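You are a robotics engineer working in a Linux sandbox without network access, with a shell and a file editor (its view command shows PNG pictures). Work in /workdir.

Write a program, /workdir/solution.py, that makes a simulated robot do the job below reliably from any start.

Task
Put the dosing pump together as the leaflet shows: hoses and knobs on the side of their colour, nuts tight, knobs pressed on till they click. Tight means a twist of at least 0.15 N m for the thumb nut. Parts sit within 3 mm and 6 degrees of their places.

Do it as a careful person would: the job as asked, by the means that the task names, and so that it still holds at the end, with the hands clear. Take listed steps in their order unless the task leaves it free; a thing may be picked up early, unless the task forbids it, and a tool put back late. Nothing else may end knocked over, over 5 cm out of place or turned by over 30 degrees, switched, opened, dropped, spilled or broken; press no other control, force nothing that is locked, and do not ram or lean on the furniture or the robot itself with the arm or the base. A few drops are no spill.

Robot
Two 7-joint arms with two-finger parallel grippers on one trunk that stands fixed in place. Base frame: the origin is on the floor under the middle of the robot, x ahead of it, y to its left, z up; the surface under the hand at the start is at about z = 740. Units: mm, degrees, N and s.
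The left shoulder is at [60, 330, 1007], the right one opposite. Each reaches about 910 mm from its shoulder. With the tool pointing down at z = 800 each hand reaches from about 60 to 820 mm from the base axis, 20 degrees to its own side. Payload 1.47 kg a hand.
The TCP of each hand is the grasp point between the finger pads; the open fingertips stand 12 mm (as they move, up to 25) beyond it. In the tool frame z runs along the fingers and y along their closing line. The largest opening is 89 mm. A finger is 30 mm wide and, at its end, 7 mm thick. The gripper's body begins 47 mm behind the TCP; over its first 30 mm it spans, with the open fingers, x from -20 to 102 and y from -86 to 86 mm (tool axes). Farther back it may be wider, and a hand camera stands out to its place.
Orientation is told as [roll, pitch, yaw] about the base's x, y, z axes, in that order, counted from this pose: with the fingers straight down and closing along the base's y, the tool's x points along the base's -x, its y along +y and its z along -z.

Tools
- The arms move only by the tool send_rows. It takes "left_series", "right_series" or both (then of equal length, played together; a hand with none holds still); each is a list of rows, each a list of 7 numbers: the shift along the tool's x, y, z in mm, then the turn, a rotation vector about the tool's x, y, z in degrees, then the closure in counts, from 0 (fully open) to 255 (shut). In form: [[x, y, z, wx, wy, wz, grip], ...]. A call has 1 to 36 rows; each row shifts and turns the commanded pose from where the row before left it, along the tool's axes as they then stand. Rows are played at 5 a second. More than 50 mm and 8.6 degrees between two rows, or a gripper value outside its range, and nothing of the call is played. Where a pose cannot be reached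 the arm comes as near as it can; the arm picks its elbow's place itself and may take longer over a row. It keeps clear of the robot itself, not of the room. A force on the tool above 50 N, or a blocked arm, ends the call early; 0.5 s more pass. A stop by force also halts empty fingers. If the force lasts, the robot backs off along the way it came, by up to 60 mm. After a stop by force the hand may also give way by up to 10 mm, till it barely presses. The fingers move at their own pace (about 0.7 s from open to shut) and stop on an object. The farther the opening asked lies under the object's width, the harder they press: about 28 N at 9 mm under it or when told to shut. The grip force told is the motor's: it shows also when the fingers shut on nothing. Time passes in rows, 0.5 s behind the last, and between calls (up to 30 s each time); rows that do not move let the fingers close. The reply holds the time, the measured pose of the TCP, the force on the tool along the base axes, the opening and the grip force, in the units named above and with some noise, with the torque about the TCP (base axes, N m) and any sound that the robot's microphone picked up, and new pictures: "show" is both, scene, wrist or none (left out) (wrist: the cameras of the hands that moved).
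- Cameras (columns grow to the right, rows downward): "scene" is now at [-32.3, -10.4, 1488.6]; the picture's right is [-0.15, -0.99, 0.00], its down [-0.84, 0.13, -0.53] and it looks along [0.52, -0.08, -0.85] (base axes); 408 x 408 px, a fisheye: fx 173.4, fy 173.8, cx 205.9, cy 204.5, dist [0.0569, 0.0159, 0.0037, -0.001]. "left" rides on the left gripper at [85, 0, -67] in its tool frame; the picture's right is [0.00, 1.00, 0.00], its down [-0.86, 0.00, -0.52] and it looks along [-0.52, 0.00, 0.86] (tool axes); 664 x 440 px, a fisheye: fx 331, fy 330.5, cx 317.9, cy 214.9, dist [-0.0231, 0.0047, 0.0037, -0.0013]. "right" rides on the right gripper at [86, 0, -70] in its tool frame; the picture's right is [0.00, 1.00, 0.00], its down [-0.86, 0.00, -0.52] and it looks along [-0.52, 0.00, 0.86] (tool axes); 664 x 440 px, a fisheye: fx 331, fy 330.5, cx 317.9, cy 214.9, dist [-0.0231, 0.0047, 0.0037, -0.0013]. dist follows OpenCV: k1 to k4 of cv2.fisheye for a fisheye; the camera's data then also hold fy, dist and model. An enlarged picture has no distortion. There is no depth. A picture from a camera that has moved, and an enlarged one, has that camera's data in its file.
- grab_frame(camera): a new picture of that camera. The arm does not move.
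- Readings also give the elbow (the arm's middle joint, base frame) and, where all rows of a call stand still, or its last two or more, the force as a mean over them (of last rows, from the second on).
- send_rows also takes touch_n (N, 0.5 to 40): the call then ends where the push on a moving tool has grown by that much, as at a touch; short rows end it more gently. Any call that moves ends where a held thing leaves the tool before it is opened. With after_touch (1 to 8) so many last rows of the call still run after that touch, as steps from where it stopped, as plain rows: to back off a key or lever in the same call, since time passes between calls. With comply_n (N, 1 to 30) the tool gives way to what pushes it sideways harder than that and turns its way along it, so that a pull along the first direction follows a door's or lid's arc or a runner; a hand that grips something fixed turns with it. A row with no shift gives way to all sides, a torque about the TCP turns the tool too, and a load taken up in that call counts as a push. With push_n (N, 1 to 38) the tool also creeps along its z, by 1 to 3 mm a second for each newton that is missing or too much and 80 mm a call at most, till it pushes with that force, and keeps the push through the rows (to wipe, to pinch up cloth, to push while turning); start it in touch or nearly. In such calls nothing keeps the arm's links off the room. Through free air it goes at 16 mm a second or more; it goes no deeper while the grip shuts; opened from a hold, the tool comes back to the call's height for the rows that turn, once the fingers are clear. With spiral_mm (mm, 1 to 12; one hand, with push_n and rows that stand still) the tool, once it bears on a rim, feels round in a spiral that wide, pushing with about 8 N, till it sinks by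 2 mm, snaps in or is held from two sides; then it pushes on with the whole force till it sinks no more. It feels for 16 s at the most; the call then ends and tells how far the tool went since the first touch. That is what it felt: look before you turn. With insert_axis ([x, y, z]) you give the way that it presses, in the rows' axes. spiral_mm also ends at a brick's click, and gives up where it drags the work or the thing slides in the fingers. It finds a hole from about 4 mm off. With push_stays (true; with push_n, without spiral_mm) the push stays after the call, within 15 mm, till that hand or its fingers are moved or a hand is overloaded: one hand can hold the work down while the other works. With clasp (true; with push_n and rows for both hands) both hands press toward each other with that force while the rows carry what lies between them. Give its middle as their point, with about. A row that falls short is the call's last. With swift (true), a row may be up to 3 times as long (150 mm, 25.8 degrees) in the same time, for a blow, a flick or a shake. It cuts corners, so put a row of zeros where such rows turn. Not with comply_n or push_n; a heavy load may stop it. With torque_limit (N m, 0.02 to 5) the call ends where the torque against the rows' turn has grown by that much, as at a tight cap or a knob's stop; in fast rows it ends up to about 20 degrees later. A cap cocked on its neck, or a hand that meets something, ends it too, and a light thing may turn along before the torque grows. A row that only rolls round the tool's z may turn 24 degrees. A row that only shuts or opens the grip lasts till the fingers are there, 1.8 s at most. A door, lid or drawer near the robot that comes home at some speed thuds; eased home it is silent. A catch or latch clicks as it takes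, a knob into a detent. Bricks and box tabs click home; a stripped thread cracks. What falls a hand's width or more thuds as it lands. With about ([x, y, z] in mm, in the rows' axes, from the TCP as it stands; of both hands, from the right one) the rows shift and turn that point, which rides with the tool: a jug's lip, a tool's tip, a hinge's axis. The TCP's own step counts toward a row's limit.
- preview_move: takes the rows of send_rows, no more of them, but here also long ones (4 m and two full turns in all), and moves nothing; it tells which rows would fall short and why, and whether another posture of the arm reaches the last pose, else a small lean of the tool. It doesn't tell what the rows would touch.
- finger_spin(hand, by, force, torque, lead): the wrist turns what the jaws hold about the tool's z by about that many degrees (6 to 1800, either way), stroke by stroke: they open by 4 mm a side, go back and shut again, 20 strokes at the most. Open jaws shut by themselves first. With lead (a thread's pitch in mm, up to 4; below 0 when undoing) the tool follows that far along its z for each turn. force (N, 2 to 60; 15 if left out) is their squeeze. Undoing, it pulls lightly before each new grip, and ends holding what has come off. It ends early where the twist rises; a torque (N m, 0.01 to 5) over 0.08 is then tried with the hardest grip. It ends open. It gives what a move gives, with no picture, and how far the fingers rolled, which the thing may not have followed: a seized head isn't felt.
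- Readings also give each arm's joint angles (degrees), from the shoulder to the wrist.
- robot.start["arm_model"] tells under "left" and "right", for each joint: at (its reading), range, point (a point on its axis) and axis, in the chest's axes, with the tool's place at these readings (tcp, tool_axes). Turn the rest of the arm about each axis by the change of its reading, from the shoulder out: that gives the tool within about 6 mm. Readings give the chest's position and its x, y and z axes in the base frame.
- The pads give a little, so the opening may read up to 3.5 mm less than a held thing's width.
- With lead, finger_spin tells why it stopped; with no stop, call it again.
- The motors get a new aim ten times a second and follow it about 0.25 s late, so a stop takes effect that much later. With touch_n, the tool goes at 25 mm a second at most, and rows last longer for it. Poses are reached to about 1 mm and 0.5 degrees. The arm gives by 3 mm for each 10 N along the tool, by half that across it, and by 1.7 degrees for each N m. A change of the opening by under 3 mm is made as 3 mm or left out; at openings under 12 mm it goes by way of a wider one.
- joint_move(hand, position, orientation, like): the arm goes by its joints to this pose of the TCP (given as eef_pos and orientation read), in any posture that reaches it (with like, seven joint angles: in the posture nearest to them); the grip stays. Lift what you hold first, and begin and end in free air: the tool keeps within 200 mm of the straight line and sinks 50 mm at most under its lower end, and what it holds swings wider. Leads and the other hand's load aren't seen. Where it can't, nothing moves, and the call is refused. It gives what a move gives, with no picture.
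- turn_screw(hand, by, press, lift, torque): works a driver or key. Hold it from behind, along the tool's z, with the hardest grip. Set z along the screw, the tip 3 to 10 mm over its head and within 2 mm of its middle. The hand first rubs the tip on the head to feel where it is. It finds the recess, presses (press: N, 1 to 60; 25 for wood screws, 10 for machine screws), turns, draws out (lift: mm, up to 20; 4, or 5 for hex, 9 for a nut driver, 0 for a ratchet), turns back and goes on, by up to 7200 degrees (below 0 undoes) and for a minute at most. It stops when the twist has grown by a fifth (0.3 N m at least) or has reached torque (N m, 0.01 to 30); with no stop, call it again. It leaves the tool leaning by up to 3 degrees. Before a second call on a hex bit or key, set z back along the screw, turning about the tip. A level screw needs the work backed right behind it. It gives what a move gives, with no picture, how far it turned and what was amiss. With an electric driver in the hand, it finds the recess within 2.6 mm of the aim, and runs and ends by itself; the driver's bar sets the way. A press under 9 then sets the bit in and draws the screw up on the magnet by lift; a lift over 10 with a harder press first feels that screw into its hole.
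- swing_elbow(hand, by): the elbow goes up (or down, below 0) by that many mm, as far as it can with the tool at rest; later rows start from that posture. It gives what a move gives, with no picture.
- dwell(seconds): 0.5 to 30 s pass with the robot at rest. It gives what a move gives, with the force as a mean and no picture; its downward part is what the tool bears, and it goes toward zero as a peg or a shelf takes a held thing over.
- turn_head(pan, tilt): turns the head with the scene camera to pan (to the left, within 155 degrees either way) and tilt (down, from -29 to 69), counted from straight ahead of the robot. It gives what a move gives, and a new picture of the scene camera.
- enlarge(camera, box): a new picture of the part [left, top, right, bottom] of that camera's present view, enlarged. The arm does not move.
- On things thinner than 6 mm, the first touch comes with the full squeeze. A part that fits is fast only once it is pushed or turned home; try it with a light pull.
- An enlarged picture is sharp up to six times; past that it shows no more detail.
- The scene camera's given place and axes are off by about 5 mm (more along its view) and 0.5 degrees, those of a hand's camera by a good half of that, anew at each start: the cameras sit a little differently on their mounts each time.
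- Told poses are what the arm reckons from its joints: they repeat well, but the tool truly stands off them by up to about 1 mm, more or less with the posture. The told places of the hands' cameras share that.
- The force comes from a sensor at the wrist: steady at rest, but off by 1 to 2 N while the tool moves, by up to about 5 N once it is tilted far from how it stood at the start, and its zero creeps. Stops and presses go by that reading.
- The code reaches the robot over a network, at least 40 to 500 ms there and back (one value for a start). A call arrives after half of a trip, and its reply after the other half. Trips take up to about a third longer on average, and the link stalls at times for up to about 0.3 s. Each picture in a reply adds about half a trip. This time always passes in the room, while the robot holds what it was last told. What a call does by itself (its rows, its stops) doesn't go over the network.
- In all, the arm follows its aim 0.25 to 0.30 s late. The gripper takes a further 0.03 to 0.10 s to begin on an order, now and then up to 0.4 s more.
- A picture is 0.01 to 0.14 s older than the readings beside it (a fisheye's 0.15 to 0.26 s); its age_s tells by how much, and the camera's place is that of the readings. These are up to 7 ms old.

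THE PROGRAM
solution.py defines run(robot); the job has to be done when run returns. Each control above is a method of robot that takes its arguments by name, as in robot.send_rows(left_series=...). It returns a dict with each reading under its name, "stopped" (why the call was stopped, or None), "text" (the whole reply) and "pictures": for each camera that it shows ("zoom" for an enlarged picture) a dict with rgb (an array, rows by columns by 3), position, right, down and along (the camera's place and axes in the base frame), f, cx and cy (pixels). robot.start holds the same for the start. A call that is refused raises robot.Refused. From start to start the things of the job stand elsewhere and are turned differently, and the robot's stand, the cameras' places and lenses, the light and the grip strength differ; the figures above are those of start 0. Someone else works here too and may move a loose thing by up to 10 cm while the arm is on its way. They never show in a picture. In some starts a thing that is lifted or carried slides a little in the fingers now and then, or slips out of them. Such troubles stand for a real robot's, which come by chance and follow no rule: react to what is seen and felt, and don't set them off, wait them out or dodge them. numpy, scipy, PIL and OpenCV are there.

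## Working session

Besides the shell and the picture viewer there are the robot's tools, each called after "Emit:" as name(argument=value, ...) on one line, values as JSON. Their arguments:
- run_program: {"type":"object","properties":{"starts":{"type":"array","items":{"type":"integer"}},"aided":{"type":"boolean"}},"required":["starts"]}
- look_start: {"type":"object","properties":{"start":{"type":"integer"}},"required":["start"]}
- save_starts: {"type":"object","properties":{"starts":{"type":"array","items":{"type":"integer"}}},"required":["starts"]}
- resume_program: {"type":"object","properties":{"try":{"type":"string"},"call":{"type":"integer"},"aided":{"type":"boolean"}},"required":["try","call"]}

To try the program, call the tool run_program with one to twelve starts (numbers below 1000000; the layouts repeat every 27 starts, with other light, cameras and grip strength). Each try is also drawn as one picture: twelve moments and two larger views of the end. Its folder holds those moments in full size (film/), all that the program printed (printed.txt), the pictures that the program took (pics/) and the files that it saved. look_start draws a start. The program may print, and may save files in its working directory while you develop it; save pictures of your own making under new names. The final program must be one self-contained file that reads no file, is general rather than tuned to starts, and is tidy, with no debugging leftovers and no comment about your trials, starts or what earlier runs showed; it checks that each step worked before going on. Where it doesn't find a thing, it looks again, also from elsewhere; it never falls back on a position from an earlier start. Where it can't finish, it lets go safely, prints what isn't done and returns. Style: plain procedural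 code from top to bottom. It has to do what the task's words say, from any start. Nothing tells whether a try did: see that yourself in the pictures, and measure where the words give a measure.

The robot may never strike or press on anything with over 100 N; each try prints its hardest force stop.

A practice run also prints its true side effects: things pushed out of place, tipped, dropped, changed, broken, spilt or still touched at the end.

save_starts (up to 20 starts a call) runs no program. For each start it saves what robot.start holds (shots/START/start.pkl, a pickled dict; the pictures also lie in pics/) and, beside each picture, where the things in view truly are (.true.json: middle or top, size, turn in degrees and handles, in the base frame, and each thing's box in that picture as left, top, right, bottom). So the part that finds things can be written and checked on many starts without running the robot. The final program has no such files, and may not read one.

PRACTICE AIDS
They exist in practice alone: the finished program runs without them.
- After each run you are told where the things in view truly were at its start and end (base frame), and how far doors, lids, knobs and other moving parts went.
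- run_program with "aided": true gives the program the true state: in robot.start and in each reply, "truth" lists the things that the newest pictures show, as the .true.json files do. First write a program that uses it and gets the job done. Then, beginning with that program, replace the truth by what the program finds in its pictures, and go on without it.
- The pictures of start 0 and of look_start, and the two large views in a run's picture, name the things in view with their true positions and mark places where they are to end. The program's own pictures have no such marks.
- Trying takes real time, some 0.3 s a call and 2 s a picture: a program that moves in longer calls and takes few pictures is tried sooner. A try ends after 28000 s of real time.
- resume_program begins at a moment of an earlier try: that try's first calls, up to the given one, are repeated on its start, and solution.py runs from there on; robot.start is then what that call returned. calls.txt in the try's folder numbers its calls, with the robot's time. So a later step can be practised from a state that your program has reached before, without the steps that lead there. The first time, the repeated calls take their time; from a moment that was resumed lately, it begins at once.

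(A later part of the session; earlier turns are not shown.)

```bash
cd /workdir; cat src/e_find.py src/f_plan.py
```

```text
# ---------------------------------------------------------------- finding and measuring

def nearer_hand(place):
    return min(HANDS, key=lambda hand: np.linalg.norm(job.shoulder[hand] - place[:3, 3]))


def encloses(shape, pose, place, margin=0.0):
    """Whether the shape, seen from above, takes in the place."""
    rim = cv2.convexHull(corners_of(shape, pose)[:, :2].astype(np.float32))
    return cv2.pointPolygonTest(rim, place[:2, 3].tolist(), True) > -margin


def floor_at(place):
    if encloses(PUMP_BODY, job.pump, place):
        return DECK
    return TRAY if any(encloses(TRAY_BODY, tray, place) for tray in job.trays) else TABLE


def find_pump():
    """Looks for the pump with the head."""
    for pan, y in ((0, 0), (25, 250), (-25, -250)):
        job.lens["scene"] = call("turn_head", pan=pan, tilt=45)["pictures"]["scene"]
        view = zoom("scene", box(400, 900, y - 190, y + 190, TABLE, DECK))
        for score, pose in spot(view, "pump", None, shift(620, y, DECK), 330)[:1]:
            if score > 0.7:
                job.pump = pose
                return
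    raise Trouble("the pump was not found")


def spot_pump(hand, radius):
    """Looks for the pump from above, near where it was."""
    for twist in (0, 50, -50):
        view = overview(hand, job.pump, twist)
        for score, pose in spot(view, "pump", None, at_height(job.pump, DECK), radius)[:1]:
            pose, share = fit(view, pump_with_parts(), pose, [6, 6, 2, 0.3, 0.3, 3], 6)
            note("spot pump", score, share, pose[:3, 3].round(1))
            if score > 0.45 and share > 0.4:
                job.pump = at_height(level(pose), DECK)
                return
    raise Trouble("the pump was lost from sight")


def calibrate(hand):
    """Finds how the hand's camera really sits, from views of the pump with the hand turned."""
    middle = within_reach(hand, outward_pose(hand, [*job.pump[:2, 3], LOOK_Z]))[:3, 3]
    inward = (job.shoulder[hand] - middle) * [1, 1, 0]
    tools, pumps = [], []
    for back, twist in ((0, -120), (0, 0), (0, 120), (60, 40), (40, -60), (40, 80)):
        jump(hand, outward_pose(hand, middle + back * inward / np.linalg.norm(inward), twist))
        call("dwell", seconds=0.5)
        view = zoom(hand, corners_of(PUMP, job.pump))
        pump, _ = fit(view, PUMP, job.pump, [5, 5, 5, 0.3, 0.3, 2], 8)
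        pump, share = fit(view, PUMP, pump, [5, 5, 5, 1, 1, 2], 1)
        if share > 0.5:
            tools.append(view.tool)
            pumps.append(pump)
        if len(tools) == 4:
            break
    if len(tools) < 3:
        raise Trouble(f"the {hand} camera does not show the pump clearly")

    def errors(values):
        offs = [inverse(job.pump @ nudge(values[6:])) @ tool @ nudge(values[:6]) @ inverse(tool) @ pump
                for tool, pump in zip(tools, pumps)]
        return np.concatenate([np.r_[off[:3, 3] / 0.15, rotvec(off) / 0.1] for off in offs])

    values = np.zeros(12)
    for softness in (100, 3):
        values = robust_solve(errors, values, np.array([3, 3, 3, 0.3, 0.3, 0.3, 20, 20, 0.3, 0.1, 0.1, 5]), softness)
    note("calib", hand, np.round(values, 2), np.abs(errors(values)).max())
    job.mount_error[hand] = inverse(job.mount[hand]) @ nudge(values[:6]) @ job.mount[hand] @ job.mount_error[hand]
    job.pump = level(job.pump @ nudge(values[6:] * [1, 1, 0, 0, 0, 1]))


def find_tray(hand):
    """Finds the tray on the hand's side of the pump; gives a view of it."""
    expected = shift(job.pump[0, 3] + 25, job.pump[1, 3] + (290 if hand == "left" else -290), TRAY)
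    for x, twist in ((0, 0), (-80, 40), (80, -40)):
        view = overview(hand, shift(x) @ expected, twist)
        for score, pose in spot(view, "tray", None, expected, 170)[:1]:
            if score > 0.6:
                job.trays.append(pose)
                return view
    raise Trouble(f"the {hand} tray was not found")


def recognise(parts, views, least, anywhere):
    """Gives each part the likeliest place in the views, [(view, its middle)], if one scores at least so much."""
    for part in parts:
        known = [(other.shape, other.pose) for other in job.loose if other.pose is not None]
        known += [(other.shape, job.pump @ other.seat) for other in job.fitted]
        sides = [tray[1, 3] for tray in job.trays]
        found = []
        for (view, middle), z in product(views, (TRAY, DECK) if anywhere else (TRAY,)):
            for score, pose in spot(view, part.kind, part.colour, at_height(middle, z), 170):
                floor = floor_at(pose)
                if abs(floor - z) <= (TRAY - TABLE) * anywhere and min(sides) - 130 < pose[1, 3] < max(sides) + 130:
                    score -= sum(0.12 for tool in job.failed if apart(tool, pose) < 15)
                    if score > least and not any(encloses(shape, place, pose, 2) for shape, place in known):
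                        found.append((score, at_height(pose, floor)))
        if found:
            part.pose = max(found, key=lambda entry: entry[0])[1]
            part.home = part.home if part.pose[2, 3] == DECK else part.pose
            note("found", part.kind, part.colour, part.pose[:3, 3].round(), round(heading(part.pose[:3, 0])), [round(f[0], 2) for f in found])


def search(near=None):
    """Looks for the parts whose place is not known: near a place first, then all round the work,
    and then again from other sides, asking less of their looks."""
    places = [*job.trays, job.pump, *(shift(-200) @ place for place in (job.pump, *job.trays))]
    if near is not None:
        places = [near] + sorted(places, key=lambda place: apart(place, near))
    for (twist, least), place in product(((0, 0.83), (60, 0.7), (-60, 0.55)), places):
        missing = [part for part in job.loose if part.pose is None]
        if not missing:
            return
        recognise(missing, [(overview(nearer_hand(place), place, twist), place)], least, anywhere=True)
    if any(part.pose is None for part in job.loose):
        raise Trouble("not found: " + ", ".join(part.kind for part in job.loose if part.pose is None))


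def survey():
    """Finds the pump, the trays and the parts, and calibrates the hands' cameras."""
    for hand in HANDS:
        park(hand)
    find_pump()
    views = []
    for hand in HANDS:
        spot_pump(hand, 60)
        calibrate(hand)
        views.append((find_tray(hand), job.trays[-1]))
    for kind, colours in STOCK:
        for colour in colours:
            shape = part_shape(kind, colour)
            job.loose.append(SimpleNamespace(kind=kind, colour=colour, shape=shape, tops=tops(shape),
                                             pose=None, home=None, seat=None))
    recognise(job.loose, views, 0.65, anywhere=False)
    search()


def pump_with_parts():
    """The pump's shape, with what its parts hide of it."""
    hiders = [placed(as_hider(part.shape, 3 if part.kind == "nut" else 2), part.seat) for part in job.fitted]
    return sum(hiders, PUMP)


def sight_pump(hand, seat, hiders=()):
    """Measures the pump, most exactly at the seat; tells whether it stands about where it did."""
    view = zoom(hand, corners_of(PUMP, job.pump))
    view.hiders += hiders
    pivot = seat @ shift(z=20)
    pump = at_height(job.pump, DECK)
    for reach in (2.5, 6, 2.5):
        pump, share = fit(view, pump_with_parts(), pump, [reach, reach, 0.7, 0.15, 0.15, reach / 2], reach, pivot)
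        note("pump", np.round((inverse(job.pump @ seat) @ pump @ seat)[:3, 3], 2), np.round(rotvec(inverse(job.pump) @ pump), 2), share)
        if share > 0.55:
            job.pump = level(pump @ pivot) @ inverse(pivot)
            return True
    return False


def fit_loose(view, part, reach):
    """The pose of a loose part near where it was, and the share of its outline that is seen there."""
    def best_of(guesses, spread, reach):
        return max((fit(view, part.shape, guess, spread, reach) for guess in guesses), key=lambda entry: entry[1])

    perched = 2.0 * (floor_at(part.pose) == DECK or slant(part.pose) > 1)
    spread = [reach, reach, perched, perched, perched, 0 if part.kind in ROUND else 4]
    pose, share = fit(view, part.shape, part.pose, spread, reach)
    if share < 0.75:
        # A strong inner edge can catch the outline a little off its place.
        polished = best_of([slide(angle, 1) @ pose for angle in range(0, 360, 60)], spread, 0.6)
        pose, share = max((pose, share), polished, key=lambda entry: entry[1])
    if share < 0.65 and part.kind not in ROUND:
        # It may rest with one side on something.
        middle = shift(*part.tops.mean(0))
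        leans = [turn(*slide(angle, 14)[:2, 3]) for angle in range(0, 360, 45)]
        guesses = [raised(part.pose, 7) @ middle @ lean @ inverse(middle) for lean in leans]
        leaning = best_of(guesses, [4, 4, 5, 6, 6, 6], 5)
        if leaning[1] > 0.78 and slant(leaning[0]) < 28:
            pose, share = leaning
    return pose, share


def sight_loose(hand, part, reach):
    """Measures a loose part; tells whether it stands within about `reach` of where it did."""
    view = zoom(hand, corners_of(part.shape, part.pose), 8 + reach)
    pose, share = fit_loose(view, part, reach)
    note("loose", part.kind, reach, np.round((inverse(part.pose) @ pose)[:3, 3], 2), np.round(rotvec(inverse(part.pose) @ pose), 1), share)
    seen = share > (0.42 if floor_at(part.pose) == DECK else 0.5)
    if seen:
        part.pose = pose
    return seen


def sight_held():
    """Measures how the held part sits in the fingers; tells whether it was seen there."""
    held, shape = job.held, job.held.part.shape
    view = zoom(held.hand, corners_of(shape, tool_pose(held.hand) @ held.pose))
    view.hiders += placed(STUDS, job.pump)
    pads = level(inverse(held.pose) @ shift(z=18))
    slides = (*np.arange(0, KINDS[held.part.kind].tip + 1 - held.part.tops[:, 2].max(), -3), 3)
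    pose, share = fit(view, opaque(shape), view.tool @ held.pose, [0.5, 0.5, 3, 0, 0.7, 0], 1.5, pads, slides)
    if held.part.kind == "cover":
        pose, _ = fit(view, shape, pose, [0.2, 0.2, 0.2, 0, 0.5, 3], 2.5, pads)
    note("held", held.part.kind, np.round((inverse(view.tool @ held.pose @ pads) @ pose @ pads)[:3, 3], 1), np.round(rotvec(inverse(view.tool @ held.pose @ pads) @ pose @ pads), 1)[1:], share)
    if share > 0.4:
        held.pose = inverse(view.tool) @ pose
    return share > 0.4


def sight_seated(hand, part, seat, height):
    """Where a part that should stand `height` over its seat stands, in the seat's frame; None if it is not there."""
    goal = job.pump @ seat
    view = zoom(hand, corners_of(part.shape, raised(goal, height)), 12)
    view.hiders += placed(STUDS, job.pump)
    if part.kind == "hose":
        view.hiders += placed([(box(-34.4, 34.4, -8.4, 8.4, 0, 5.7), None, 0)], goal)
    spread = [0.4, 0.4, 1.5, 0, 0, 2 if part.kind in ("rotor", "hose") else 0]
    pose, share = fit(view, crisp(part.shape), raised(goal, height), spread, 1.5, heights=(0, 4, 8))
    note("seated", part.kind, height, np.round((inverse(goal) @ pose)[:3, 3], 1), np.round(rotvec(inverse(goal) @ pose), 1)[2], share)
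    return inverse(goal) @ pose if share > 0.46 else None


# ---------------------------------------------------------------- choosing a grip

def grips(kind):
    """The ways to hold a part: (cost, the tool's pose in the part's frame, the width between the pads)."""
    spec = KINDS[kind]
    for aside, tilt, angle in product(spec.asides, spec.tilts, spec.headings):
        by_ends = kind == "hose" and angle % 180 == 90
        width, tip = (65, 12) if by_ends else (spec.width, spec.tip)
        cost = tilt / 4 + 3 * by_ends + 3 * (aside != spec.asides[0]) + 2 * (kind == "roller" and angle == 180)
        lean = turn(y=tilt) @ shift(z=finger_length(width)) @ FINGERS_DOWN
        # A roller is held off centre on the side away from the rotor's hub, whichever way the hand faces.
        stand = shift(aside) @ turn(z=angle) if kind == "roller" else turn(z=angle) @ shift(aside)
        yield cost, raised(stand @ lean, tip + 14 * np.sin(np.radians(tilt))), width


def obstacles(but=None):
    """Points on the pump, the trays and the loose parts."""
    points = [apply(job.pump, PUMP_TOPS)] + [apply(tray, rectangle(128, 118, 9)) for tray in job.trays]
    if but is not None and floor_at(but.pose) == DECK:
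        points = [apply(job.pump @ part.seat, part.tops) for part in job.fitted
                  if not encloses(part.shape, job.pump @ part.seat, but.pose)]
    points += [apply(part.pose, part.tops) for part in job.loose if part is not but]
    return np.vstack(points + [np.zeros((1, 3))])


def clearance(tool, opening, points):
    """The least gap between the points and the space that the hand sweeps on its way in."""
    x, y, z = apply(inverse(tool), points).T
    tip = finger_length(opening)
    gaps = [np.maximum.reduce([x0 - x, x - x1, np.abs(y) - half, z - depth]) for x0, x1, half, depth in (
        (-15, 15, opening / 2 + 9, tip), (-15, 15, opening / 2 + 26, tip - 24), (-20, 20, opening / 2 + 45, tip - 45),
        (-40, 105, 60, -47))]
    return float(np.min(gaps))


def strain(hand, tool):
    """How awkward a pose is for the arm."""
    stretch, twist = arm_figures(hand, tool)
    return (twist / 100) ** 2 + max(stretch - 600, 0) / 15


def ways(part, goal):
    """The ways to take the part and to hold it at the goal."""
    spec, points = KINDS[part.kind], obstacles(part)
    points = points[np.linalg.norm(points[:, :2] - part.pose[:2, 3], axis=1) < 160]
    for hand, (cost, grip, width) in product(HANDS, grips(part.kind)):
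        over = raised(goal, spec.entry + HOVER) @ grip
        if not reaches(hand, over):
            continue
        for spin in spec.spins:
            tool = part.pose @ turn(z=spin) @ grip
            if not reaches(hand, raised(tool, SECOND_LOOK)):
                continue
            for slack in (14, 6):
                gap = clearance(tool, width + slack, points) if len(points) else 9
                if gap > 0.5:
                    total = cost + strain(hand, over) + strain(hand, tool) + max(5 - gap, 0) + (14 - slack) / 2
                    total += sum(6 for old in job.failed if apart(old, tool) < 12 and old[:3, 0] @ tool[:3, 0] > 0.8)
                    yield SimpleNamespace(cost=total, hand=hand, grip=grip, spin=spin, width=width,
                                          opening=width + slack)


def best_way(part, goal, among=None):
    return min(islice(ways(part, goal), among), key=lambda way: way.cost, default=None)


def empty_seats(kind):
    """The seats that still want a part of this kind: [(the side's colour, pose in the pump's frame)]."""
    if kind == "roller":
        seats = [(colour, HEAD[colour] @ turn(z=angle) @ shift(-14, 0, 3)) for colour in SIDE for angle in (0, 180)]
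    else:
        base = {"hose": SOCKET, "knob": KNOB_SHAFT}.get(kind, HEAD)
        seats = [(colour, raised(base[colour], 42 if kind == "nut" else 0)) for colour in SIDE]
    taken = [part.seat for part in job.fitted if part.kind == kind]
    return [(colour, seat) for colour, seat in seats if all(apart(seat, other) > 5 for other in taken)]


def moves(kind, pump, among=None):
    """Which loose part of this kind goes to which seat, and how: the way is None where no hand can do it."""
    parts, seats = [part for part in job.loose if part.kind == kind], empty_seats(kind)
    table = np.empty((len(parts), len(seats)), object)
    for (i, part), (j, (colour, seat)) in product(enumerate(parts), enumerate(seats)):
        suits = part.colour in (None, colour)
        way = best_way(part, pump @ seat, among) if suits else None
        cost = way.cost if way else 1e3 if suits else 1e6
        table[i, j] = SimpleNamespace(part=part, side=colour, seat=seat, way=way, cost=cost)
    return table[linear_sum_assignment([[move.cost for move in row] for row in table])].tolist()


def best_draw():
    """The shortest shift of the pump that brings its seats within reach, clear of the trays."""
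    rims = np.vstack([apply(tray, rectangle(130, 120, 0)) for tray in job.trays])
    best = (np.inf, np.eye(4))
    for length, angle in [(0, 0), *product(range(15, 121, 15), (180, 160, 200, 140, 220))]:
        draw = slide(angle, length)
        if length >= best[0]:
            break
        path = [apply(inverse(slide(angle, way) @ job.pump), rims) for way in (length / 2, length, length + 6)]
        if length == 0 or np.abs(np.vstack(path)[:, :2] / [121, 86]).max(1).min() > 1:
            stuck = sum(move.way is None for kind in KINDS for move in moves(kind, draw @ job.pump, 1))
            best = min(best, (length + DETOUR * stuck, draw), key=lambda entry: entry[0])
    return best[1]
```

```bash
cd /workdir; sed -n 280,315p runs/037_start187/calls.txt | tr '\n' ';'; ls runs/037_start187/pics/*.png | sed 's/.*\///' | tail -75 | tr '\n' ' '; ls dev; cat dev/hooks.py
```

```text
280 456.6 s enlarge;281 458.3 s send_rows;282 460.0 s send_rows;283 461.8 s joint_move;284 463.4 s send_rows;285 463.6 s enlarge;286 466.2 s joint_move;287 467.2 s send_rows;288 467.6 s enlarge;289 470.7 s joint_move;290 471.6 s send_rows;291 471.8 s enlarge;292 475.0 s joint_move;293 476.3 s send_rows;294 476.6 s enlarge;295 478.5 s joint_move;296 479.9 s send_rows;297 480.1 s enlarge;298 482.8 s joint_move;299 484.2 s send_rows;300 484.4 s enlarge;301 486.3 s joint_move;302 487.7 s send_rows;303 487.9 s enlarge;304 490.4 s joint_move;305 491.4 s send_rows;306 491.6 s enlarge;307 494.6 s joint_move;308 495.6 s send_rows;309 495.8 s enlarge;310 499.2 s joint_move;311 501.0 s send_rows;312 501.2 s enlarge;313 504.1 s joint_move;314 505.0 s send_rows;315 505.2 s enlarge;240_zoom.png 241_zoom.png 251_zoom.png 252_zoom.png 256_zoom.png 259_zoom.png 262_zoom.png 268_zoom.png 269_zoom.png 278_zoom.png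 279_zoom.png 285_zoom.png 288_zoom.png 291_zoom.png 297_zoom.png 298_zoom.png 307_zoom.png 308_zoom.png 313_zoom.png 316_zoom.png 319_zoom.png 324_zoom.png 327_zoom.png 331_zoom.png 334_zoom.png 337_zoom.png 340_zoom.png 343_zoom.png 346_zoom.png 350_zoom.png 353_zoom.png 356_zoom.png 360_zoom.png 363_zoom.png 368_zoom.png 371_zoom.png 374_zoom.png 377_zoom.png 380_zoom.png 383_zoom.png 387_zoom.png 391_zoom.png 394_zoom.png 398_zoom.png 401_zoom.png 405_zoom.png 408_zoom.png 411_zoom.png 415_zoom.png 418_zoom.png 422_zoom.png 426_zoom.png 429_zoom.png 432_zoom.png 435_zoom.png 438_zoom.png 441_zoom.png 446_zoom.png 449_zoom.png 453_zoom.png 456_zoom.png 459_zoom.png 462_zoom.png 465_zoom.png 470_zoom.png 473_zoom.png 477_zoom.png 480_zoom.png 484_zoom.png 487_zoom.png 491_zoom.png 496_zoom.png 497_zoom.png 506_zoom.png 507_zoom.png aid.py
base.py
c1.py
cache.py
chk032.py
cv1.py
cv2t.py
cv3.py
cvtable.py
drops.py
dz.py
e1.py
e10.py
e2.py
e3.py
e4.py
e5.py
e6.py
e7.py
e8.py
e9.py
ev.py
f1.py
f2.py
f3.py
fit0.py
hooks.py
icp.py
ins.py
lay.py
lean.py
lib.py
lie.py
mkres.py
mont.py
ortho.py
plan1.py
plan2.py
prof.py
prof2.py
prof3.py
prof4.py
prof5.py
r1.py
r10.py
r11.py
r2.py
r3.py
r4.py
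r5.py
r6.py
r7.py
r8.py
r9.py
res.py
rp.py
show.py
sl.py
st.py
stress.py
t1.py
tops.py
unused.py
x1.pkl
x2.pkl
y1.py
y2.py
y3.py
y4.py


# ---- dev hooks
import pickle, os, sys, traceback
def note(*a):
    with open('log.txt','a') as f: print(f"[{job.reply['clock']:.0f}|{_calls[0]}]",*[(round(float(x),2) if isinstance(x,(float,np.floating)) else x) for x in a],file=f)
np.set_printoptions(suppress=True,linewidth=200)
_calls=[0]; _last={}
def _dump(o):
    with open('views.pkl','ab') as f: pickle.dump(o,f)
_enlarge=enlarge
def enlarge(camera,frame):
    v=_enlarge(camera,frame); v.id=_calls[0]
    jpg=cv2.imencode('.jpg',v.lens['rgb'][...,::-1],[cv2.IMWRITE_JPEG_QUALITY,97,cv2.IMWRITE_JPEG_SAMPLING_FACTOR,cv2.IMWRITE_JPEG_SAMPLING_FACTOR_444])[1].tobytes()
    _dump(dict(t='view',id=v.id,camera=camera,lens={k:x for k,x in v.lens.items() if k!='rgb'},jpg=jpg,balance=job.balance[camera],err=job.mount_error[camera],
               tool=getattr(v,'tool',None),clock=job.reply['clock'],truth=_last.get('truth'),pump=getattr(job,'pump',None),
               opening=float(reading(camera,'opening')) if camera in HANDS else 0,
               held=(job.held.part.kind,job.held.part.colour,job.held.pose) if job.held else None,
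               fitted=[(p.kind,p.colour,p.seat) for p in job.fitted],loose=[(p.kind,p.colour,p.pose) for p in job.loose]))
    return v
_fit=fit
def fit(view,shape,guess,spread,reach=3.0,frame=np.eye(4),heights=(0,)):
    pose,share=_fit(view,shape,guess,spread,reach,frame,heights)
    fr=sys._getframe(1)
    while fr.f_code.co_name.startswith('<'): fr=fr.f_back
    p=fr.f_locals.get('part') or getattr(fr.f_locals.get('held'),'part',None)
    _dump(dict(t='fit',id=view.id,by=fr.f_code.co_name,kind=p.kind if p else 'pump',colour=p.colour if p else None,shape=shape,hiders=view.hiders,guess=guess,spread=spread,reach=reach,frame=frame,heights=heights,pose=pose,share=share))
    return pose,share
def extra():
    std=('clock','left_','right_','chest','head pan','right joints','left joints')
    return [l for l in job.reply['text'].split('\n') if not l.startswith(std)]
_call=call
def call(tool,**a):
    _calls[0]+=1
    try: r=_call(tool,**a)
    except job.robot.Refused as e: note('   REFUSED',tool,e); raise
    _last['truth']=r.get('truth')
    if 'left_eef_pos' in r and tool not in('enlarge','grab_frame'):
        e=[l[:150] for l in extra() if 'picture' not in l and '.png' not in l]
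        e=[l for l in e if 'changed by as much as was asked' not in l]
        if e: note('   >',tool,e)
    return r
```

```bash
cd /workdir; cat src/d_vision.py
```

```text
# ---------------------------------------------------------------- cameras

def camera_pose(picture):
    pose = shift(*picture["position"])
    axes = np.array([picture["right"], picture["down"], picture["along"]]).T
    pose[:3, :3] = Rotation.from_matrix(axes).as_matrix()
    return pose


def project(lens, points):
    """The pixels of points given in the camera's frame."""
    x, y, z = np.moveaxis(points, -1, 0)
    if "dist" not in lens:
        z = np.maximum(z, 1.0)
        return np.stack([lens["cx"] + lens["f"] * x / z, lens["cy"] + lens["f"] * y / z], -1)
    radius = np.maximum(np.hypot(x, y), 1e-9)
    angle = np.arctan2(radius, z)
    scale = angle * np.polyval([*lens["dist"][::-1], 1], angle ** 2) / radius
    return np.stack([lens["cx"] + lens["f"] * scale * x, lens["cy"] + lens["fy"] * scale * y], -1)


def eye(view):
    return view.told @ job.mount_error[view.camera]


def white_balance(rgb):
    """The gains that take the colour cast out of a picture which shows mostly the grey table."""
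    smooth = cv2.GaussianBlur(rgb, (0, 0), 2) + 1
    return np.median(smooth[..., 1:2] / smooth, axis=(0, 1))


def enlarge(camera, frame):
    """A view of this part of the camera's picture. A camera's first view sets its white balance."""
    picture = call("enlarge", camera=camera, box=[int(edge) for edge in frame])["pictures"]["zoom"]
    rgb = picture["rgb"].astype(np.float32)
    if camera not in job.balance:
        job.balance[camera] = white_balance(rgb)
    view = SimpleNamespace(camera=camera, lens=picture, told=camera_pose(picture), rgb=rgb * job.balance[camera],
                           planes={}, hiders=[])
    if camera in HANDS:
        # The arm's reading of the tool strays with the posture from the place that its camera tells.
        view.tool = view.told @ inverse(job.mount[camera])
        stray = inverse(tool_pose(camera)) @ view.tool
        job.drift[camera], job.aim[camera] = job.drift[camera] @ stray, job.aim[camera] @ stray
        view.hiders = placed(finger_shape(float(reading(camera, "opening"))), view.tool)
    return view


def zoom(camera, points, margin=8.0):
    """An enlarged view that takes in the points."""
    lens = job.lens[camera]
    pose = tool_pose(camera) @ job.mount[camera] if camera in HANDS else camera_pose(lens)
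    seen = apply(inverse(pose @ job.mount_error[camera]), points)
    pixels = project(lens, seen)
    height, width = lens["rgb"].shape[:2]
    half = np.ptp(pixels, axis=0).max() / 2 + margin * lens["f"] / np.linalg.norm(seen, axis=1).min()
    half = int(np.clip(half, width / 12, height / 2))
    x, y = np.clip((pixels.min(0) + pixels.max(0)) / 2, half, [width - half, height - half]).astype(int)
    return enlarge(camera, [x - half, y - half, x + half, y + half])


def overview(hand, place, twist=0.0):
    """A wide view from high above the place."""
    take_turn(hand)
    tool = outward_pose(hand, place[:3, 3], twist) @ turn(y=21)
    jump(hand, shift(*(at_height(place, TABLE + 380) - tool @ job.mount[hand])[:3, 3]) @ tool)
    set_fingers(hand, 0 if job.held else 88)
    height, width = job.lens[hand]["rgb"].shape[:2]
    view = enlarge(hand, [(width - height) / 2, 0, (width + height) / 2, height])
    view.rgb *= white_balance(view.rgb)
    return view


# ---------------------------------------------------------------- spotting things by their colours

SPOT_ANGLES = {"pump": range(0, 360, 5), "tray": range(0, 180, 3), "rotor": range(0, 180, 10),
               "hose": range(0, 360, 6), "cover": range(0, 360, 10)}


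def ramp(values, low, high):
    return np.clip((values - low) / (high - low), 0, 1)


def above_surroundings(values, step, radius):
    """By how much each value exceeds the median round it, which is taken in 256 steps."""
    middle = np.median(values)
    steps = np.clip((values - middle) / step + 128.5, 0, 255).astype(np.uint8)
    return values - middle - (cv2.medianBlur(steps, 2 * int(radius) + 1) - 128.0) * step


def colour_maps(view, middle, axis, z):
    """For a grid of places at height z: how much each of them shows each colour (0 to 1)."""
    x, y = np.meshgrid(middle[0] + axis, middle[1] + axis, indexing="ij")
    seen = apply(inverse(eye(view)), np.dstack([x, y, np.full_like(x, z)]))
    pixels = project(view.lens, seen).astype(np.float32)
    cell = axis[1] - axis[0]
    smooth = cv2.GaussianBlur(view.rgb, (0, 0), 0.35 * cell * view.lens["f"] / max(np.median(seen[..., 2]), 50))
    beyond = np.median(smooth[::8, ::8], axis=(0, 1)).tolist()
    red, green, blue = cv2.split(np.log(cv2.remap(smooth, pixels, None, cv2.INTER_LINEAR, borderValue=beyond) + 4))
    redness, blueness = red - green, blue - green
    light = above_surroundings((red + green + blue) / 3, 0.025, 45 / cell)
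    tint = above_surroundings(blue - red, 0.008, 70 / cell)
    grey = 1 - ramp(np.hypot(redness, blueness), 0.12, 0.25)
    maps = {"red": ramp(redness, 0.45, 0.8), "yellow": ramp(-blueness, 0.45, 0.75), "blue": ramp(blueness, 0.15, 0.4)}
    maps["brown"] = ramp(redness - blueness, 0.15, 0.3) * (1 - maps["yellow"]) * (1 - maps["red"])
    maps["beige"] = ramp(-blueness - redness, 0.04, 0.14) * (1 - maps["yellow"])
    maps["clear"] = ramp(tint, 0.02, 0.09)
    maps["white"] = grey * ramp(light, 0.15, 0.45)
    maps["black"] = grey * ramp(-light, 0.1, 0.35)
    return maps


def spot(view, kind, colour, around, radius):
    """The best places for a thing within `radius` of a pose and at its height: [(score, pose)]."""
    cell = 3.0 if kind in ("pump", "tray") else 1.5
    looks, angles = marks(kind, colour), SPOT_ANGLES.get(kind, [0])
    size = int(max(np.linalg.norm(points[:, :2], axis=1).max() for _, _, points in looks) / cell) + 1
    axis = np.arange(-int(radius / cell) - size, int(radius / cell) + size + 1) * cell
    maps = {z: colour_maps(view, around[:2, 3], axis, around[2, 3] + z) for z in {look[2][0, 2] for look in looks}}
    scores = np.zeros((len(angles), len(axis), len(axis)), np.float32)
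    for score, angle in zip(scores, angles):
        for hue, weight, points in looks:
            kernel = np.zeros((2 * size + 1, 2 * size + 1), np.float32)
            cells = np.round(apply(turn(z=angle), points)[:, :2] / cell).astype(int) + size
            np.add.at(kernel, tuple(cells.T), weight / len(points))
            score += cv2.filter2D(maps[points[0, 2]][hue].astype(np.float32), -1, kernel)
    best, found = scores.max(0), []
    best[np.hypot(axis[:, None], axis) > radius] = 0
    while best.max() > 0.35 and len(found) < 8:
        i, j = np.unravel_index(best.argmax(), best.shape)
        pose = shift(*around[:3, 3]) @ shift(axis[i], axis[j]) @ turn(z=angles[scores[:, i, j].argmax()])
        found.append((float(best[i, j]), pose))
        best[np.hypot(axis[:, None] - axis[i], axis - axis[j]) < 0.8 * size * cell] = 0
    return found


# ---------------------------------------------------------------- fitting outlines

def colour_plane(view, colour):
    """A picture in which things of this colour are bright."""
    if colour not in view.planes:
        red, green, blue = cv2.split(cv2.GaussianBlur(view.rgb, (0, 0), 1.0))
        grey = (red + green + blue) / 3
        view.planes[colour] = {
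            "blue": blue - red, "yellow": red - blue, "red": red - 2 * green, "steel": blue - 0.6 * red,
            "white": blue, "dark": -grey, "edge": grey, "clear": blue - red, "beige": green - 0.7 * blue,
            "black": -grey - 2 * np.abs(red - blue)}[colour]
    return view.planes[colour]


def outline(view, shape, pose, gap=5.0):
    """Points on the visible outline: in the shape's frame, with their outward normals in the picture."""
    to_camera = inverse(eye(view))
    hulls = []
    for corners, colour, layer in placed(shape, to_camera @ pose) + placed(view.hiders, to_camera):
        if corners[:, 2].min() < 5:
            continue
        pixels = project(view.lens, corners)
        order = cv2.convexHull(pixels.astype(np.float32), returnPoints=False)[:, 0]
        sides = np.roll(pixels[order], -1, 0) - pixels[order]
        lengths = np.linalg.norm(sides, axis=1) + 1e-9
        normals = sides[:, ::-1] * [1, -1] / lengths[:, None]
        hulls.append((corners[order], pixels[order], lengths, normals, colour, layer))
    size = np.array(view.rgb.shape[1::-1])
    found = []
    for index, (corners, pixels, lengths, normals, colour, layer) in enumerate(hulls):
        if colour is None:
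            continue
        ends = np.r_[0, np.cumsum(lengths)]
        along = np.arange(gap / 2, ends[-1], gap)
        side = np.searchsorted(ends, along, "right") - 1
        share = ((along - ends[side]) / lengths[side])[:, None]
        points = corners[side] * (1 - share) + np.roll(corners, -1, 0)[side] * share
        outside = project(view.lens, points) + 3 * normals[side]
        keep = np.all((outside > 10) & (outside < size - 10), axis=1)
        for other, (_, rim, _, facing, _, its_layer) in enumerate(hulls):
            if other != index and its_layer >= layer and keep.any():
                keep &= (outside @ facing.T - (rim * facing).sum(1)).max(1) > (0.5 if its_layer < 9 else 4)
        if keep.any():
            found.append((apply(inverse(to_camera @ pose), points[keep]), normals[side][keep], colour))
    return found


def edge_offsets(view, colour, pixels, normals, span):
    """How far along each normal the strongest edge of the colour lies (NaN where there is none)."""
    steps = np.arange(-span - 1, span + 1.01, 0.5)
    places = pixels[:, None] + steps[:, None] * normals[:, None]
    profile = map_coordinates(colour_plane(view, colour), [places[..., 1], places[..., 0]], order=1, mode="nearest")
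    slope = -2 * gaussian_filter1d(profile, 1.5, axis=1, order=1, mode="nearest")
    if colour == "edge":
        slope = np.abs(slope)
    best = slope[:, 1:-1].argmax(1) + 1
    before, peak, after = (slope[np.arange(len(best)), best + i] for i in (-1, 0, 1))
    offsets = steps[best] + np.clip((before - after) / np.minimum(before - 2 * peak + after, -1e-6), -2, 2) / 4
    return np.where((peak > 1.0) & (np.abs(offsets) < span), offsets, np.nan)


def match_edges(view, shape, pose, reach):
    """Outline points, their normals, and the pixels of the edges found within `reach` mm of them."""
    to_camera = inverse(eye(view)) @ pose
    matches = [(np.zeros((0, 3)), np.zeros((0, 2)), np.zeros((0, 2)))]
    for points, normals, colour in outline(view, shape, pose):
        seen = apply(to_camera, points)
        pixels = project(view.lens, seen)
        span = max(3.0, round(max(reach, 0.6) * view.lens["f"] / seen[:, 2].mean()))
        matches.append((points, normals, pixels + edge_offsets(view, colour, pixels, normals, span)[:, None] * normals))
    return [np.concatenate(column) for column in zip(*matches)]


def misses(view, matches, pose):
    points, normals, edges = matches
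    pixels = project(view.lens, apply(inverse(eye(view)) @ pose, points))
    return ((pixels - edges) * normals).sum(1)


def robust_solve(errors, values, spread, softness):
    """Gauss-Newton with a Cauchy loss; `spread` is how far each value may be expected from zero."""
    free = np.flatnonzero(spread)
    for _ in range(4):
        now = errors(values)
        valid = np.isfinite(now)
        slopes = np.array([errors(values + 1e-3 * np.eye(len(values))[i]) - now for i in free]).T[valid] / 1e-3
        weighted = slopes.T / (1 + (now[valid] / softness) ** 2)
        prior = 1 / spread[free] ** 2
        gradient = weighted @ now[valid] + prior * values[free]
        values[free] -= np.linalg.solve(weighted @ slopes + np.diag(prior), gradient)
    return values


def fit(view, shape, guess, spread, reach=3.0, frame=np.eye(4), heights=(0,)):
    """The pose near `guess` at which the shape's outline lies on the picture's edges, and the share
    of the outline that does. `spread` (mm, degrees) is along the axes of `guess @ frame`. The search
    begins at each of the heights; a later one has to do clearly better than the first."""
    def pose_at(values):
        return guess @ frame @ nudge(values[:6]) @ inverse(frame)

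    scale = view.lens["f"] / np.linalg.norm(guess[:3, 3] - view.told[:3, 3])
    best, to_beat = (guess, 0.0), 0.0
    for height in heights:
        # The seventh value lets blur and light make the thing look a little larger or smaller.
        values = np.array([0.0, 0, height, 0, 0, 0, 0])
        for part in (1, 0.6, 0.3, 0.15, 0):
            matches = match_edges(view, shape, pose_at(values), reach * part)
            noise = 0.1 * scale * np.sqrt(len(matches[0]) / 30 + 1)
            values = robust_solve(lambda v: (misses(view, matches, pose_at(v)) + v[6] * scale) / noise,
                                  values, np.array([*spread, 0.12]), (0.6 + 4 * part) / noise)
        hits = np.abs(misses(view, matches, pose_at(values))) < max(1.2, 0.35 * scale)
        share = float(hits.sum() / max(len(hits), 30))
        if share > to_beat:
            best, to_beat = (pose_at(values), share), share + 0.15 * (height == heights[0])
    return best
```

```bash
cd /workdir; cat dev/mont.py; python - <<'E'
from PIL import Image, ImageDraw
n=[297,298,307,308,313,316,319,324,327,331,334,337,340,343,346,350,353,356,360,363]
W=300
im=Image.new('RGB',(5*W,4*W))
for i,k in enumerate(n):
    p=Image.open(f'runs/037_start187/pics/{k}_zoom.png').resize((W,W)); ImageDraw.Draw(p).text((3,3),str(k),fill='yellow'); im.paste(p,(i%5*W,i//5*W))
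im.save('v.png')
E
```

```text
import sys
from PIL import Image, ImageDraw
def mont(files,out='/workdir/v.png',cols=2,size=664,rot=None):
    rows=(len(files)+cols-1)//cols
    ims=[]
    for i,f in enumerate(files):
        r=f.endswith('@'); f=f.rstrip('@')
        a=Image.open(f).convert('RGB')
        if r: a=a.rotate(180)
        s=size/max(a.size); a=a.resize((int(a.size[0]*s),int(a.size[1]*s)),Image.LANCZOS)
        ImageDraw.Draw(a).text((3,3),f.split('/')[-1],fill=(0,255,0)); ims.append(a)
    h=max(a.size[1] for a in ims)
    im=Image.new('RGB',(cols*size,rows*h))
    for i,a in enumerate(ims): im.paste(a,((i%cols)*size,(i//cols)*h))
    im.save(out)
if __name__=='__main__':
    mont(sys.argv[3:],cols=int(sys.argv[1]),size=int(sys.argv[2]))
```

View /workdir/v.png

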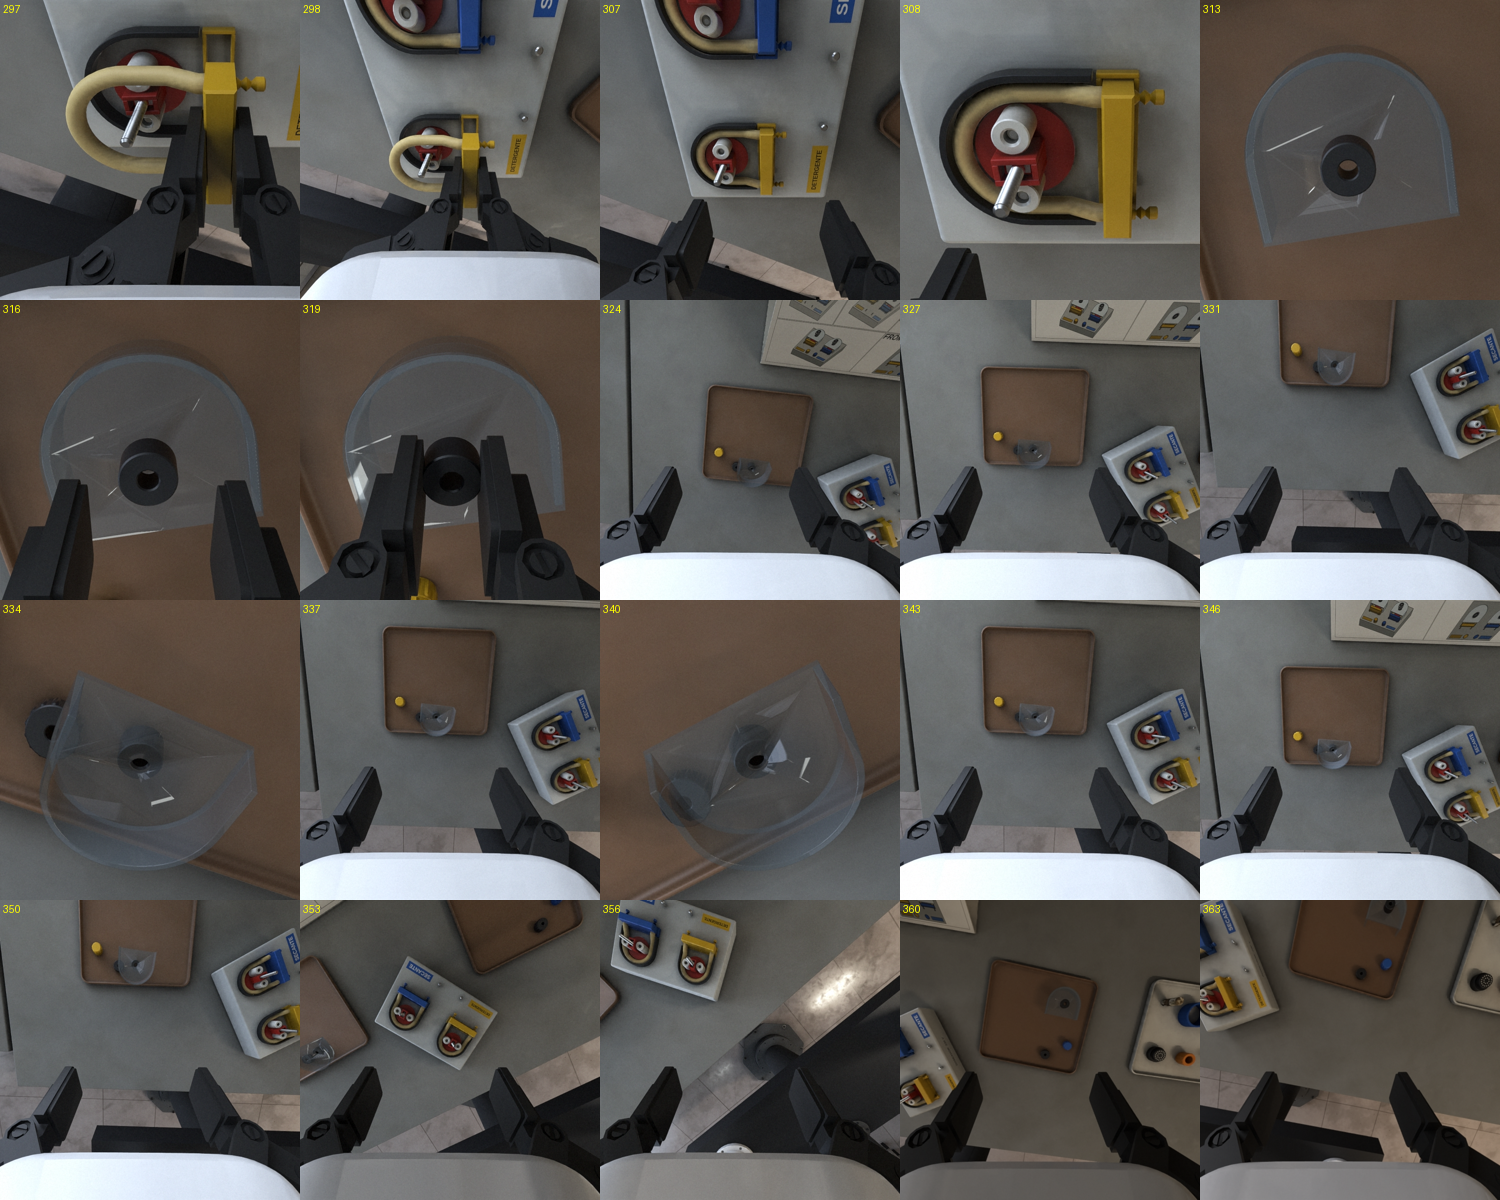

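```bash
cd /workdir; cat > dev/chk037.py <<'E'
import re
src=open('dev/chk032.py').read()
D={180:"641 -27 -104|R 685 24 804 75|r 689 37 804|r 682 10 804|Y 673 27 803 -104|C 689 23 813 -104|R 656 -92 804 -104|r 659 -78 804|r 653 -105 804|B 643 -89 803 -104|C 660 -93 813 -104|N 685 24 840|y 587 14 801|N 656 -92 840|b 574 -38 801",
182:"509 -89 -83|R 531 -26 804 -83|r 544 -132 804|r 533 -41 804|Y 518 -28 803 -83|C 536 -26 813 -83|R 546 -145 804 97|r 529 -13 804|r 548 -158 804|B 534 -146 803 -83|C 552 -144 813 -83|N 531 -26 840|y 444 -70 801|N 546 -145 840|b 451 -124 801",
184:"562 49 75|R 519 -2 804 -104|r 516 -15 804|r 544 101 804|Y 531 -5 803 75|C 514 1 813 73|R 549 114 804 72|r 522 11 804|r 553 128 804|B 561 111 803 75|C 544 116 813 75|N 518 -2 840|y 616 7 801|N 548 114 840|b 629 59 801",
185:"590 8 -56|R 582 74 804 -56|r 589 62 804|r 574 85 804|Y 571 67 803 -56|C 585 77 813 -56|R 649 -25 804 -56|r 657 -36 804|r 641 -13 804|B 639 -32 803 -56|C 653 -23 813 -56|N 581 74 840|y 524 -5 801|N 649 -25 840|b 554 -49 801",
186:"565 3 27|R 605 56 804 27|r 485 -3 804|r 617 63 804|Y 503 -9 803 27|C 603 61 813 26|R 498 2 804 -154|r 510 9 804|r 593 50 804|B 610 45 803 27|C 495 7 813 27|N 605 57 840|y 568 -65 801|N 497 3 840|b 617 -40 801",
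188:"569 -108 -86|R 595 -46 804 -86|r 605 -179 804|r 597 -61 804|Y 583 -47 803 -86|C 600 -45 813 -85|R 603 -165 804 95|r 595 -32 804|r 602 -151 804|B 591 -166 803 -86|C 608 -165 813 -86|N 595 -46 840|y 506 -85 801|N 603 -166 840|b 509 -139 801",
189:"589 54 -156|R 656 50 804 24|r 669 56 804|r 644 45 804|Y 651 62 803 -156|C 658 45 813 -156|R 547 2 804 -156|r 560 9 804|r 534 -3 804|B 542 14 803 -156|C 548 -2 813 -157|N 656 50 840|y 589 121 801|N 547 2 840|b 540 99 801",
190:"578 -50 -14|R 528 -6 804 -14|r 542 -10 804|r 630 -33 804|Y 524 -18 803 -14|C 528 -2 813 -15|R 643 -36 804 166|r 514 -3 804|r 657 -40 804|B 641 -48 803 -14|C 645 -30 813 -14|N 527 -6 840|y 537 -104 801|N 644 -36 840|b 589 -117 801",
196:"632 -87 103|R 590 -36 804 103|r 587 -22 804|r 593 -50 804|Y 628 -149 803 103|C 585 -37 813 103|R 617 -153 804 -77|r 613 -140 804|r 620 -167 804|B 602 -33 803 103|C 611 -154 813 102|N 589 -36 840|y 698 -100 801|N 616 -153 840|b 686 -47 801",
197:"612 -136 -85|R 648 -192 804 -84|r 638 -88 804|r 636 -60 804|Y 624 -75 803 -85|C 642 -73 813 -85|R 637 -74 804 95|r 649 -206 804|r 647 -179 804|B 635 -194 803 -85|C 653 -192 813 -85|N 636 -73 840|y 548 -115 801|N 647 -193 840|b 553 -168 801",
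201:"622 -83 -92|R 654 -25 804 -92|r 655 -11 804|r 654 -39 804|Y 642 -24 803 -92|C 659 -25 813 -92|R 650 -144 804 88|r 650 -131 804|r 649 -158 804|B 637 -144 803 -92|C 654 -144 813 -90|N 654 -24 840|y 561 -54 801|N 650 -144 840|b 559 -108 801"}
import numpy as np
exec(src[src.index("G={"):])
E
python dev/chk037.py; echo; grep -H "slipped" runs/*/printed.txt | sed 's/runs\///' | cut -c1-120; ls runs | cut -c1-3 | uniq -c | tr '\n' ' '; grep -H "LOST.*slipped" runs/*/log.txt | cut -c1-140
```

```text
180 listed 14 distinct seats 14 worst mm 1.3 r worst deg 1.0 R
182 listed 14 distinct seats 14 worst mm 1.4 Y worst deg 0.0 Y
184 listed 14 distinct seats 14 worst mm 2.1 r worst deg 3.0 R
185 listed 14 distinct seats 14 worst mm 1.2 r worst deg 0.0 Y
186 listed 14 distinct seats 14 worst mm 1.2 y worst deg 1.0 R
188 listed 14 distinct seats 14 worst mm 1.6 r worst deg 1.0 R
189 listed 14 distinct seats 14 worst mm 1.4 r worst deg 1.0 C
190 listed 14 distinct seats 14 worst mm 1.4 r worst deg 1.0 C
196 listed 14 distinct seats 14 worst mm 1.4 r worst deg 1.0 C
197 listed 14 distinct seats 14 worst mm 1.5 R worst deg 1.0 R
201 listed 14 distinct seats 14 worst mm 1.1 r worst deg 2.0 C

028_start0/printed.txt:A rotor slipped out of the fingers.
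028_start0/printed.txt:A rotor slipped out of the fingers.
028_start0/printed.txt:A hose slipped out of the fingers.
028_start0/printed.txt:A hose slipped out of the fingers.
028_start0/printed.txt:A cover slipped out of the fingers.
028_start0/printed.txt:A cover slipped out of the fingers.
028_start10/printed.txt:A rotor slipped out of the fingers.
028_start10/printed.txt:A rotor slipped out of the fingers.
028_start10/printed.txt:A hose slipped out of the fingers.
028_start10/printed.txt:A hose slipped out of the fingers.
028_start10/printed.txt:A cover slipped out of the fingers.
028_start10/printed.txt:A cover slipped out of the fingers.
028_start2/printed.txt:A rotor slipped out of the fingers.
028_start2/printed.txt:A rotor slipped out of the fingers.
028_start2/printed.txt:A hose slipped out of the fingers.
028_start2/printed.txt:A hose slipped out of the fingers.
028_start2/printed.txt:A cover slipped out of the fingers.
028_start2/printed.txt:A cover slipped out of the fingers.
028_start3/printed.txt:A rotor slipped out of the fingers.
028_start3/printed.txt:A rotor slipped out of the fingers.
028_start3/printed.txt:A hose slipped out of the fingers.
028_start3/printed.txt:A hose slipped out of the fingers.
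028_start3/printed.txt:A cover slipped out of the fingers.
028_start3/printed.txt:A cover slipped out of the fingers.
028_start4/printed.txt:A rotor slipped out of the fingers.
028_start4/printed.txt:A rotor slipped out of the fingers.
028_start4/printed.txt:A hose slipped out of the fingers.
028_start4/printed.txt:A hose slipped out of the fingers.
028_start4/printed.txt:A cover slipped out of the fingers.
028_start4/printed.txt:A cover slipped out of the fingers.
028_start5/printed.txt:A rotor slipped out of the fingers.
028_start5/printed.txt:A rotor slipped out of the fingers.
028_start5/printed.txt:A hose slipped out of the fingers.
028_start5/printed.txt:A hose slipped out of the fingers.
028_start5/printed.txt:A cover slipped out of the fingers.
028_start5/printed.txt:A cover slipped out of the fingers.
028_start6/printed.txt:A rotor slipped out of the fingers.
028_start6/printed.txt:A rotor slipped out of the fingers.
028_start6/printed.txt:A hose slipped out of the fingers.
028_start6/printed.txt:A hose slipped out of the fingers.
028_start6/printed.txt:A cover slipped out of the fingers.
028_start6/printed.txt:A cover slipped out of the fingers.
028_start9/printed.txt:A rotor slipped out of the fingers.
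028_start9/printed.txt:A rotor slipped out of the fingers.
028_start9/printed.txt:A hose slipped out of the fingers.
028_start9/printed.txt:A hose slipped out of the fingers.
028_start9/printed.txt:A cover slipped out of the fingers.
028_start9/printed.txt:A cover slipped out of the fingers.
032_start156/printed.txt:A cover slipped out of the fingers.
037_start187/printed.txt:A cover slipped out of the fingers.
      1 002       1 004       1 005       1 006       1 007       1 008       1 009       1 010       3 011      12 012      12 013       4 014       8 015       1 016       8 017      12 018       1 019       1 020       1 021       1 022       1 023       1 024      12 025      12 026       5 027       8 028       1 029       1 030       1 031      12 032      12 033       1 034       1 035      12 036      12 037 runs/028_start0/log.txt:[104|57] LOST rotor [548.   4. 935.] slipped out of the fingers
runs/028_start0/log.txt:[184|104] LOST rotor [548.   3. 934.] slipped out of the fingers
runs/028_start0/log.txt:[480|290] LOST hose [644.  86. 935.] slipped out of the fingers
runs/028_start0/log.txt:[558|337] LOST hose [533.  39. 935.] slipped out of the fingers
runs/028_start0/log.txt:[640|383] LOST cover [659.  50. 935.] slipped out of the fingers
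runs/028_start0/log.txt:[772|454] LOST cover [656.  47. 936.] slipped out of the fingers
runs/028_start10/log.txt:[95|56] LOST rotor [ 565. -300.  935.] slipped out of the fingers
runs/028_start10/log.txt:[162|102] LOST rotor [571. 121. 935.] slipped out of the fingers
runs/028_start10/log.txt:[230|148] LOST hose [621. -69. 935.] slipped out of the fingers
runs/028_start10/log.txt:[263|169] LOST hose [511. -77. 934.] slipped out of the fingers
runs/028_start10/log.txt:[1027|629] LOST cover [ 680. -430.  935.] slipped out of the fingers
runs/028_start10/log.txt:[1090|675] LOST cover [686. 251. 936.] slipped out of the fingers
runs/028_start2/log.txt:[108|57] LOST rotor [662. -73. 934.] slipped out of the fingers
runs/028_start2/log.txt:[437|265] LOST rotor [578. 115. 935.] slipped out of the fingers
runs/028_start2/log.txt:[510|311] LOST hose [535. -93. 935.] slipped out of the fingers
runs/028_start2/log.txt:[880|519] LOST hose [ 653. -112.  935.] slipped out of the fingers
runs/028_start2/log.txt:[1484|821] LOST cover [661. -73. 936.] slipped out of the fingers
runs/028_start2/log.txt:[1807|1014] LOST cover [682. 255. 935.] slipped out of the fingers
runs/028_start3/log.txt:[97|57] LOST rotor [579.  19. 935.] slipped out of the fingers
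runs/028_start3/log.txt:[170|107] LOST rotor [580.  19. 934.] slipped out of the fingers
runs/028_start3/log.txt:[415|285] LOST hose [ 606. -264.  935.] slipped out of the fingers
runs/028_start3/log.txt:[698|474] LOST hose [607. 192. 934.] slipped out of the fingers
runs/028_start3/log.txt:[760|519] LOST cover [627. 308. 935.] slipped out of the fingers
runs/028_start3/log.txt:[841|566] LOST cover [ 631. -379.  935.] slipped out of the fingers
runs/028_start4/log.txt:[98|57] LOST rotor [504. -90. 934.] slipped out of the fingers
runs/028_start4/log.txt:[123|77] LOST rotor [515.  28. 935.] slipped out of the fingers
runs/028_start4/log.txt:[253|169] LOST hose [547. -93. 935.] slipped out of the fingers
runs/028_start4/log.txt:[283|190] LOST hose [554.  27. 935.] slipped out of the fingers
runs/028_start4/log.txt:[638|419] LOST cover [508. -89. 936.] slipped out of the fingers
runs/028_start4/log.txt:[724|482] LOST cover [ 630. -381.  935.] slipped out of the fingers
runs/028_start5/log.txt:[107|57] LOST rotor [606. -12. 935.] slipped out of the fingers
runs/028_start5/log.txt:[189|109] LOST rotor [609. -14. 935.] slipped out of the fingers
runs/028_start5/log.txt:[363|207] LOST hose [603. -53. 935.] slipped out of the fingers
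runs/028_start5/log.txt:[437|253] LOST hose [603. 240. 936.] slipped out of the fingers
runs/028_start5/log.txt:[506|298] LOST cover [633. 354. 935.] slipped out of the fingers
runs/028_start5/log.txt:[576|344] LOST cover [ 629. -329.  934.] slipped out of the fingers
runs/028_start6/log.txt:[109|56] LOST rotor [518. 127. 935.] slipped out of the fingers
runs/028_start6/log.txt:[236|120] LOST rotor [ 604. -145.  935.] slipped out of the fingers
runs/028_start6/log.txt:[338|179] LOST hose [361. 130. 935.] slipped out of the fingers
runs/028_start6/log.txt:[374|200] LOST hose [558. -27. 935.] slipped out of the fingers
runs/028_start6/log.txt:[777|414] LOST cover [ 601. -146.  935.] slipped out of the fingers
runs/028_start6/log.txt:[854|461] LOST cover [600. -26. 933.] slipped out of the fingers
runs/028_start9/log.txt:[104|57] LOST rotor [ 677. -109.  935.] slipped out of the fingers
runs/028_start9/log.txt:[438|281] LOST rotor [586. -30. 935.] slipped out of the fingers
runs/028_start9/log.txt:[516|329] LOST hose [559. -59. 935.] slipped out of the fingers
runs/028_start9/log.txt:[550|350] LOST hose [ 648. -137.  936.] slipped out of the fingers
runs/028_start9/log.txt:[1120|670] LOST cover [681. 270. 936.] slipped out of the fingers
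runs/028_start9/log.txt:[1189|717] LOST cover [ 676. -107.  935.] slipped out of the fingers
```

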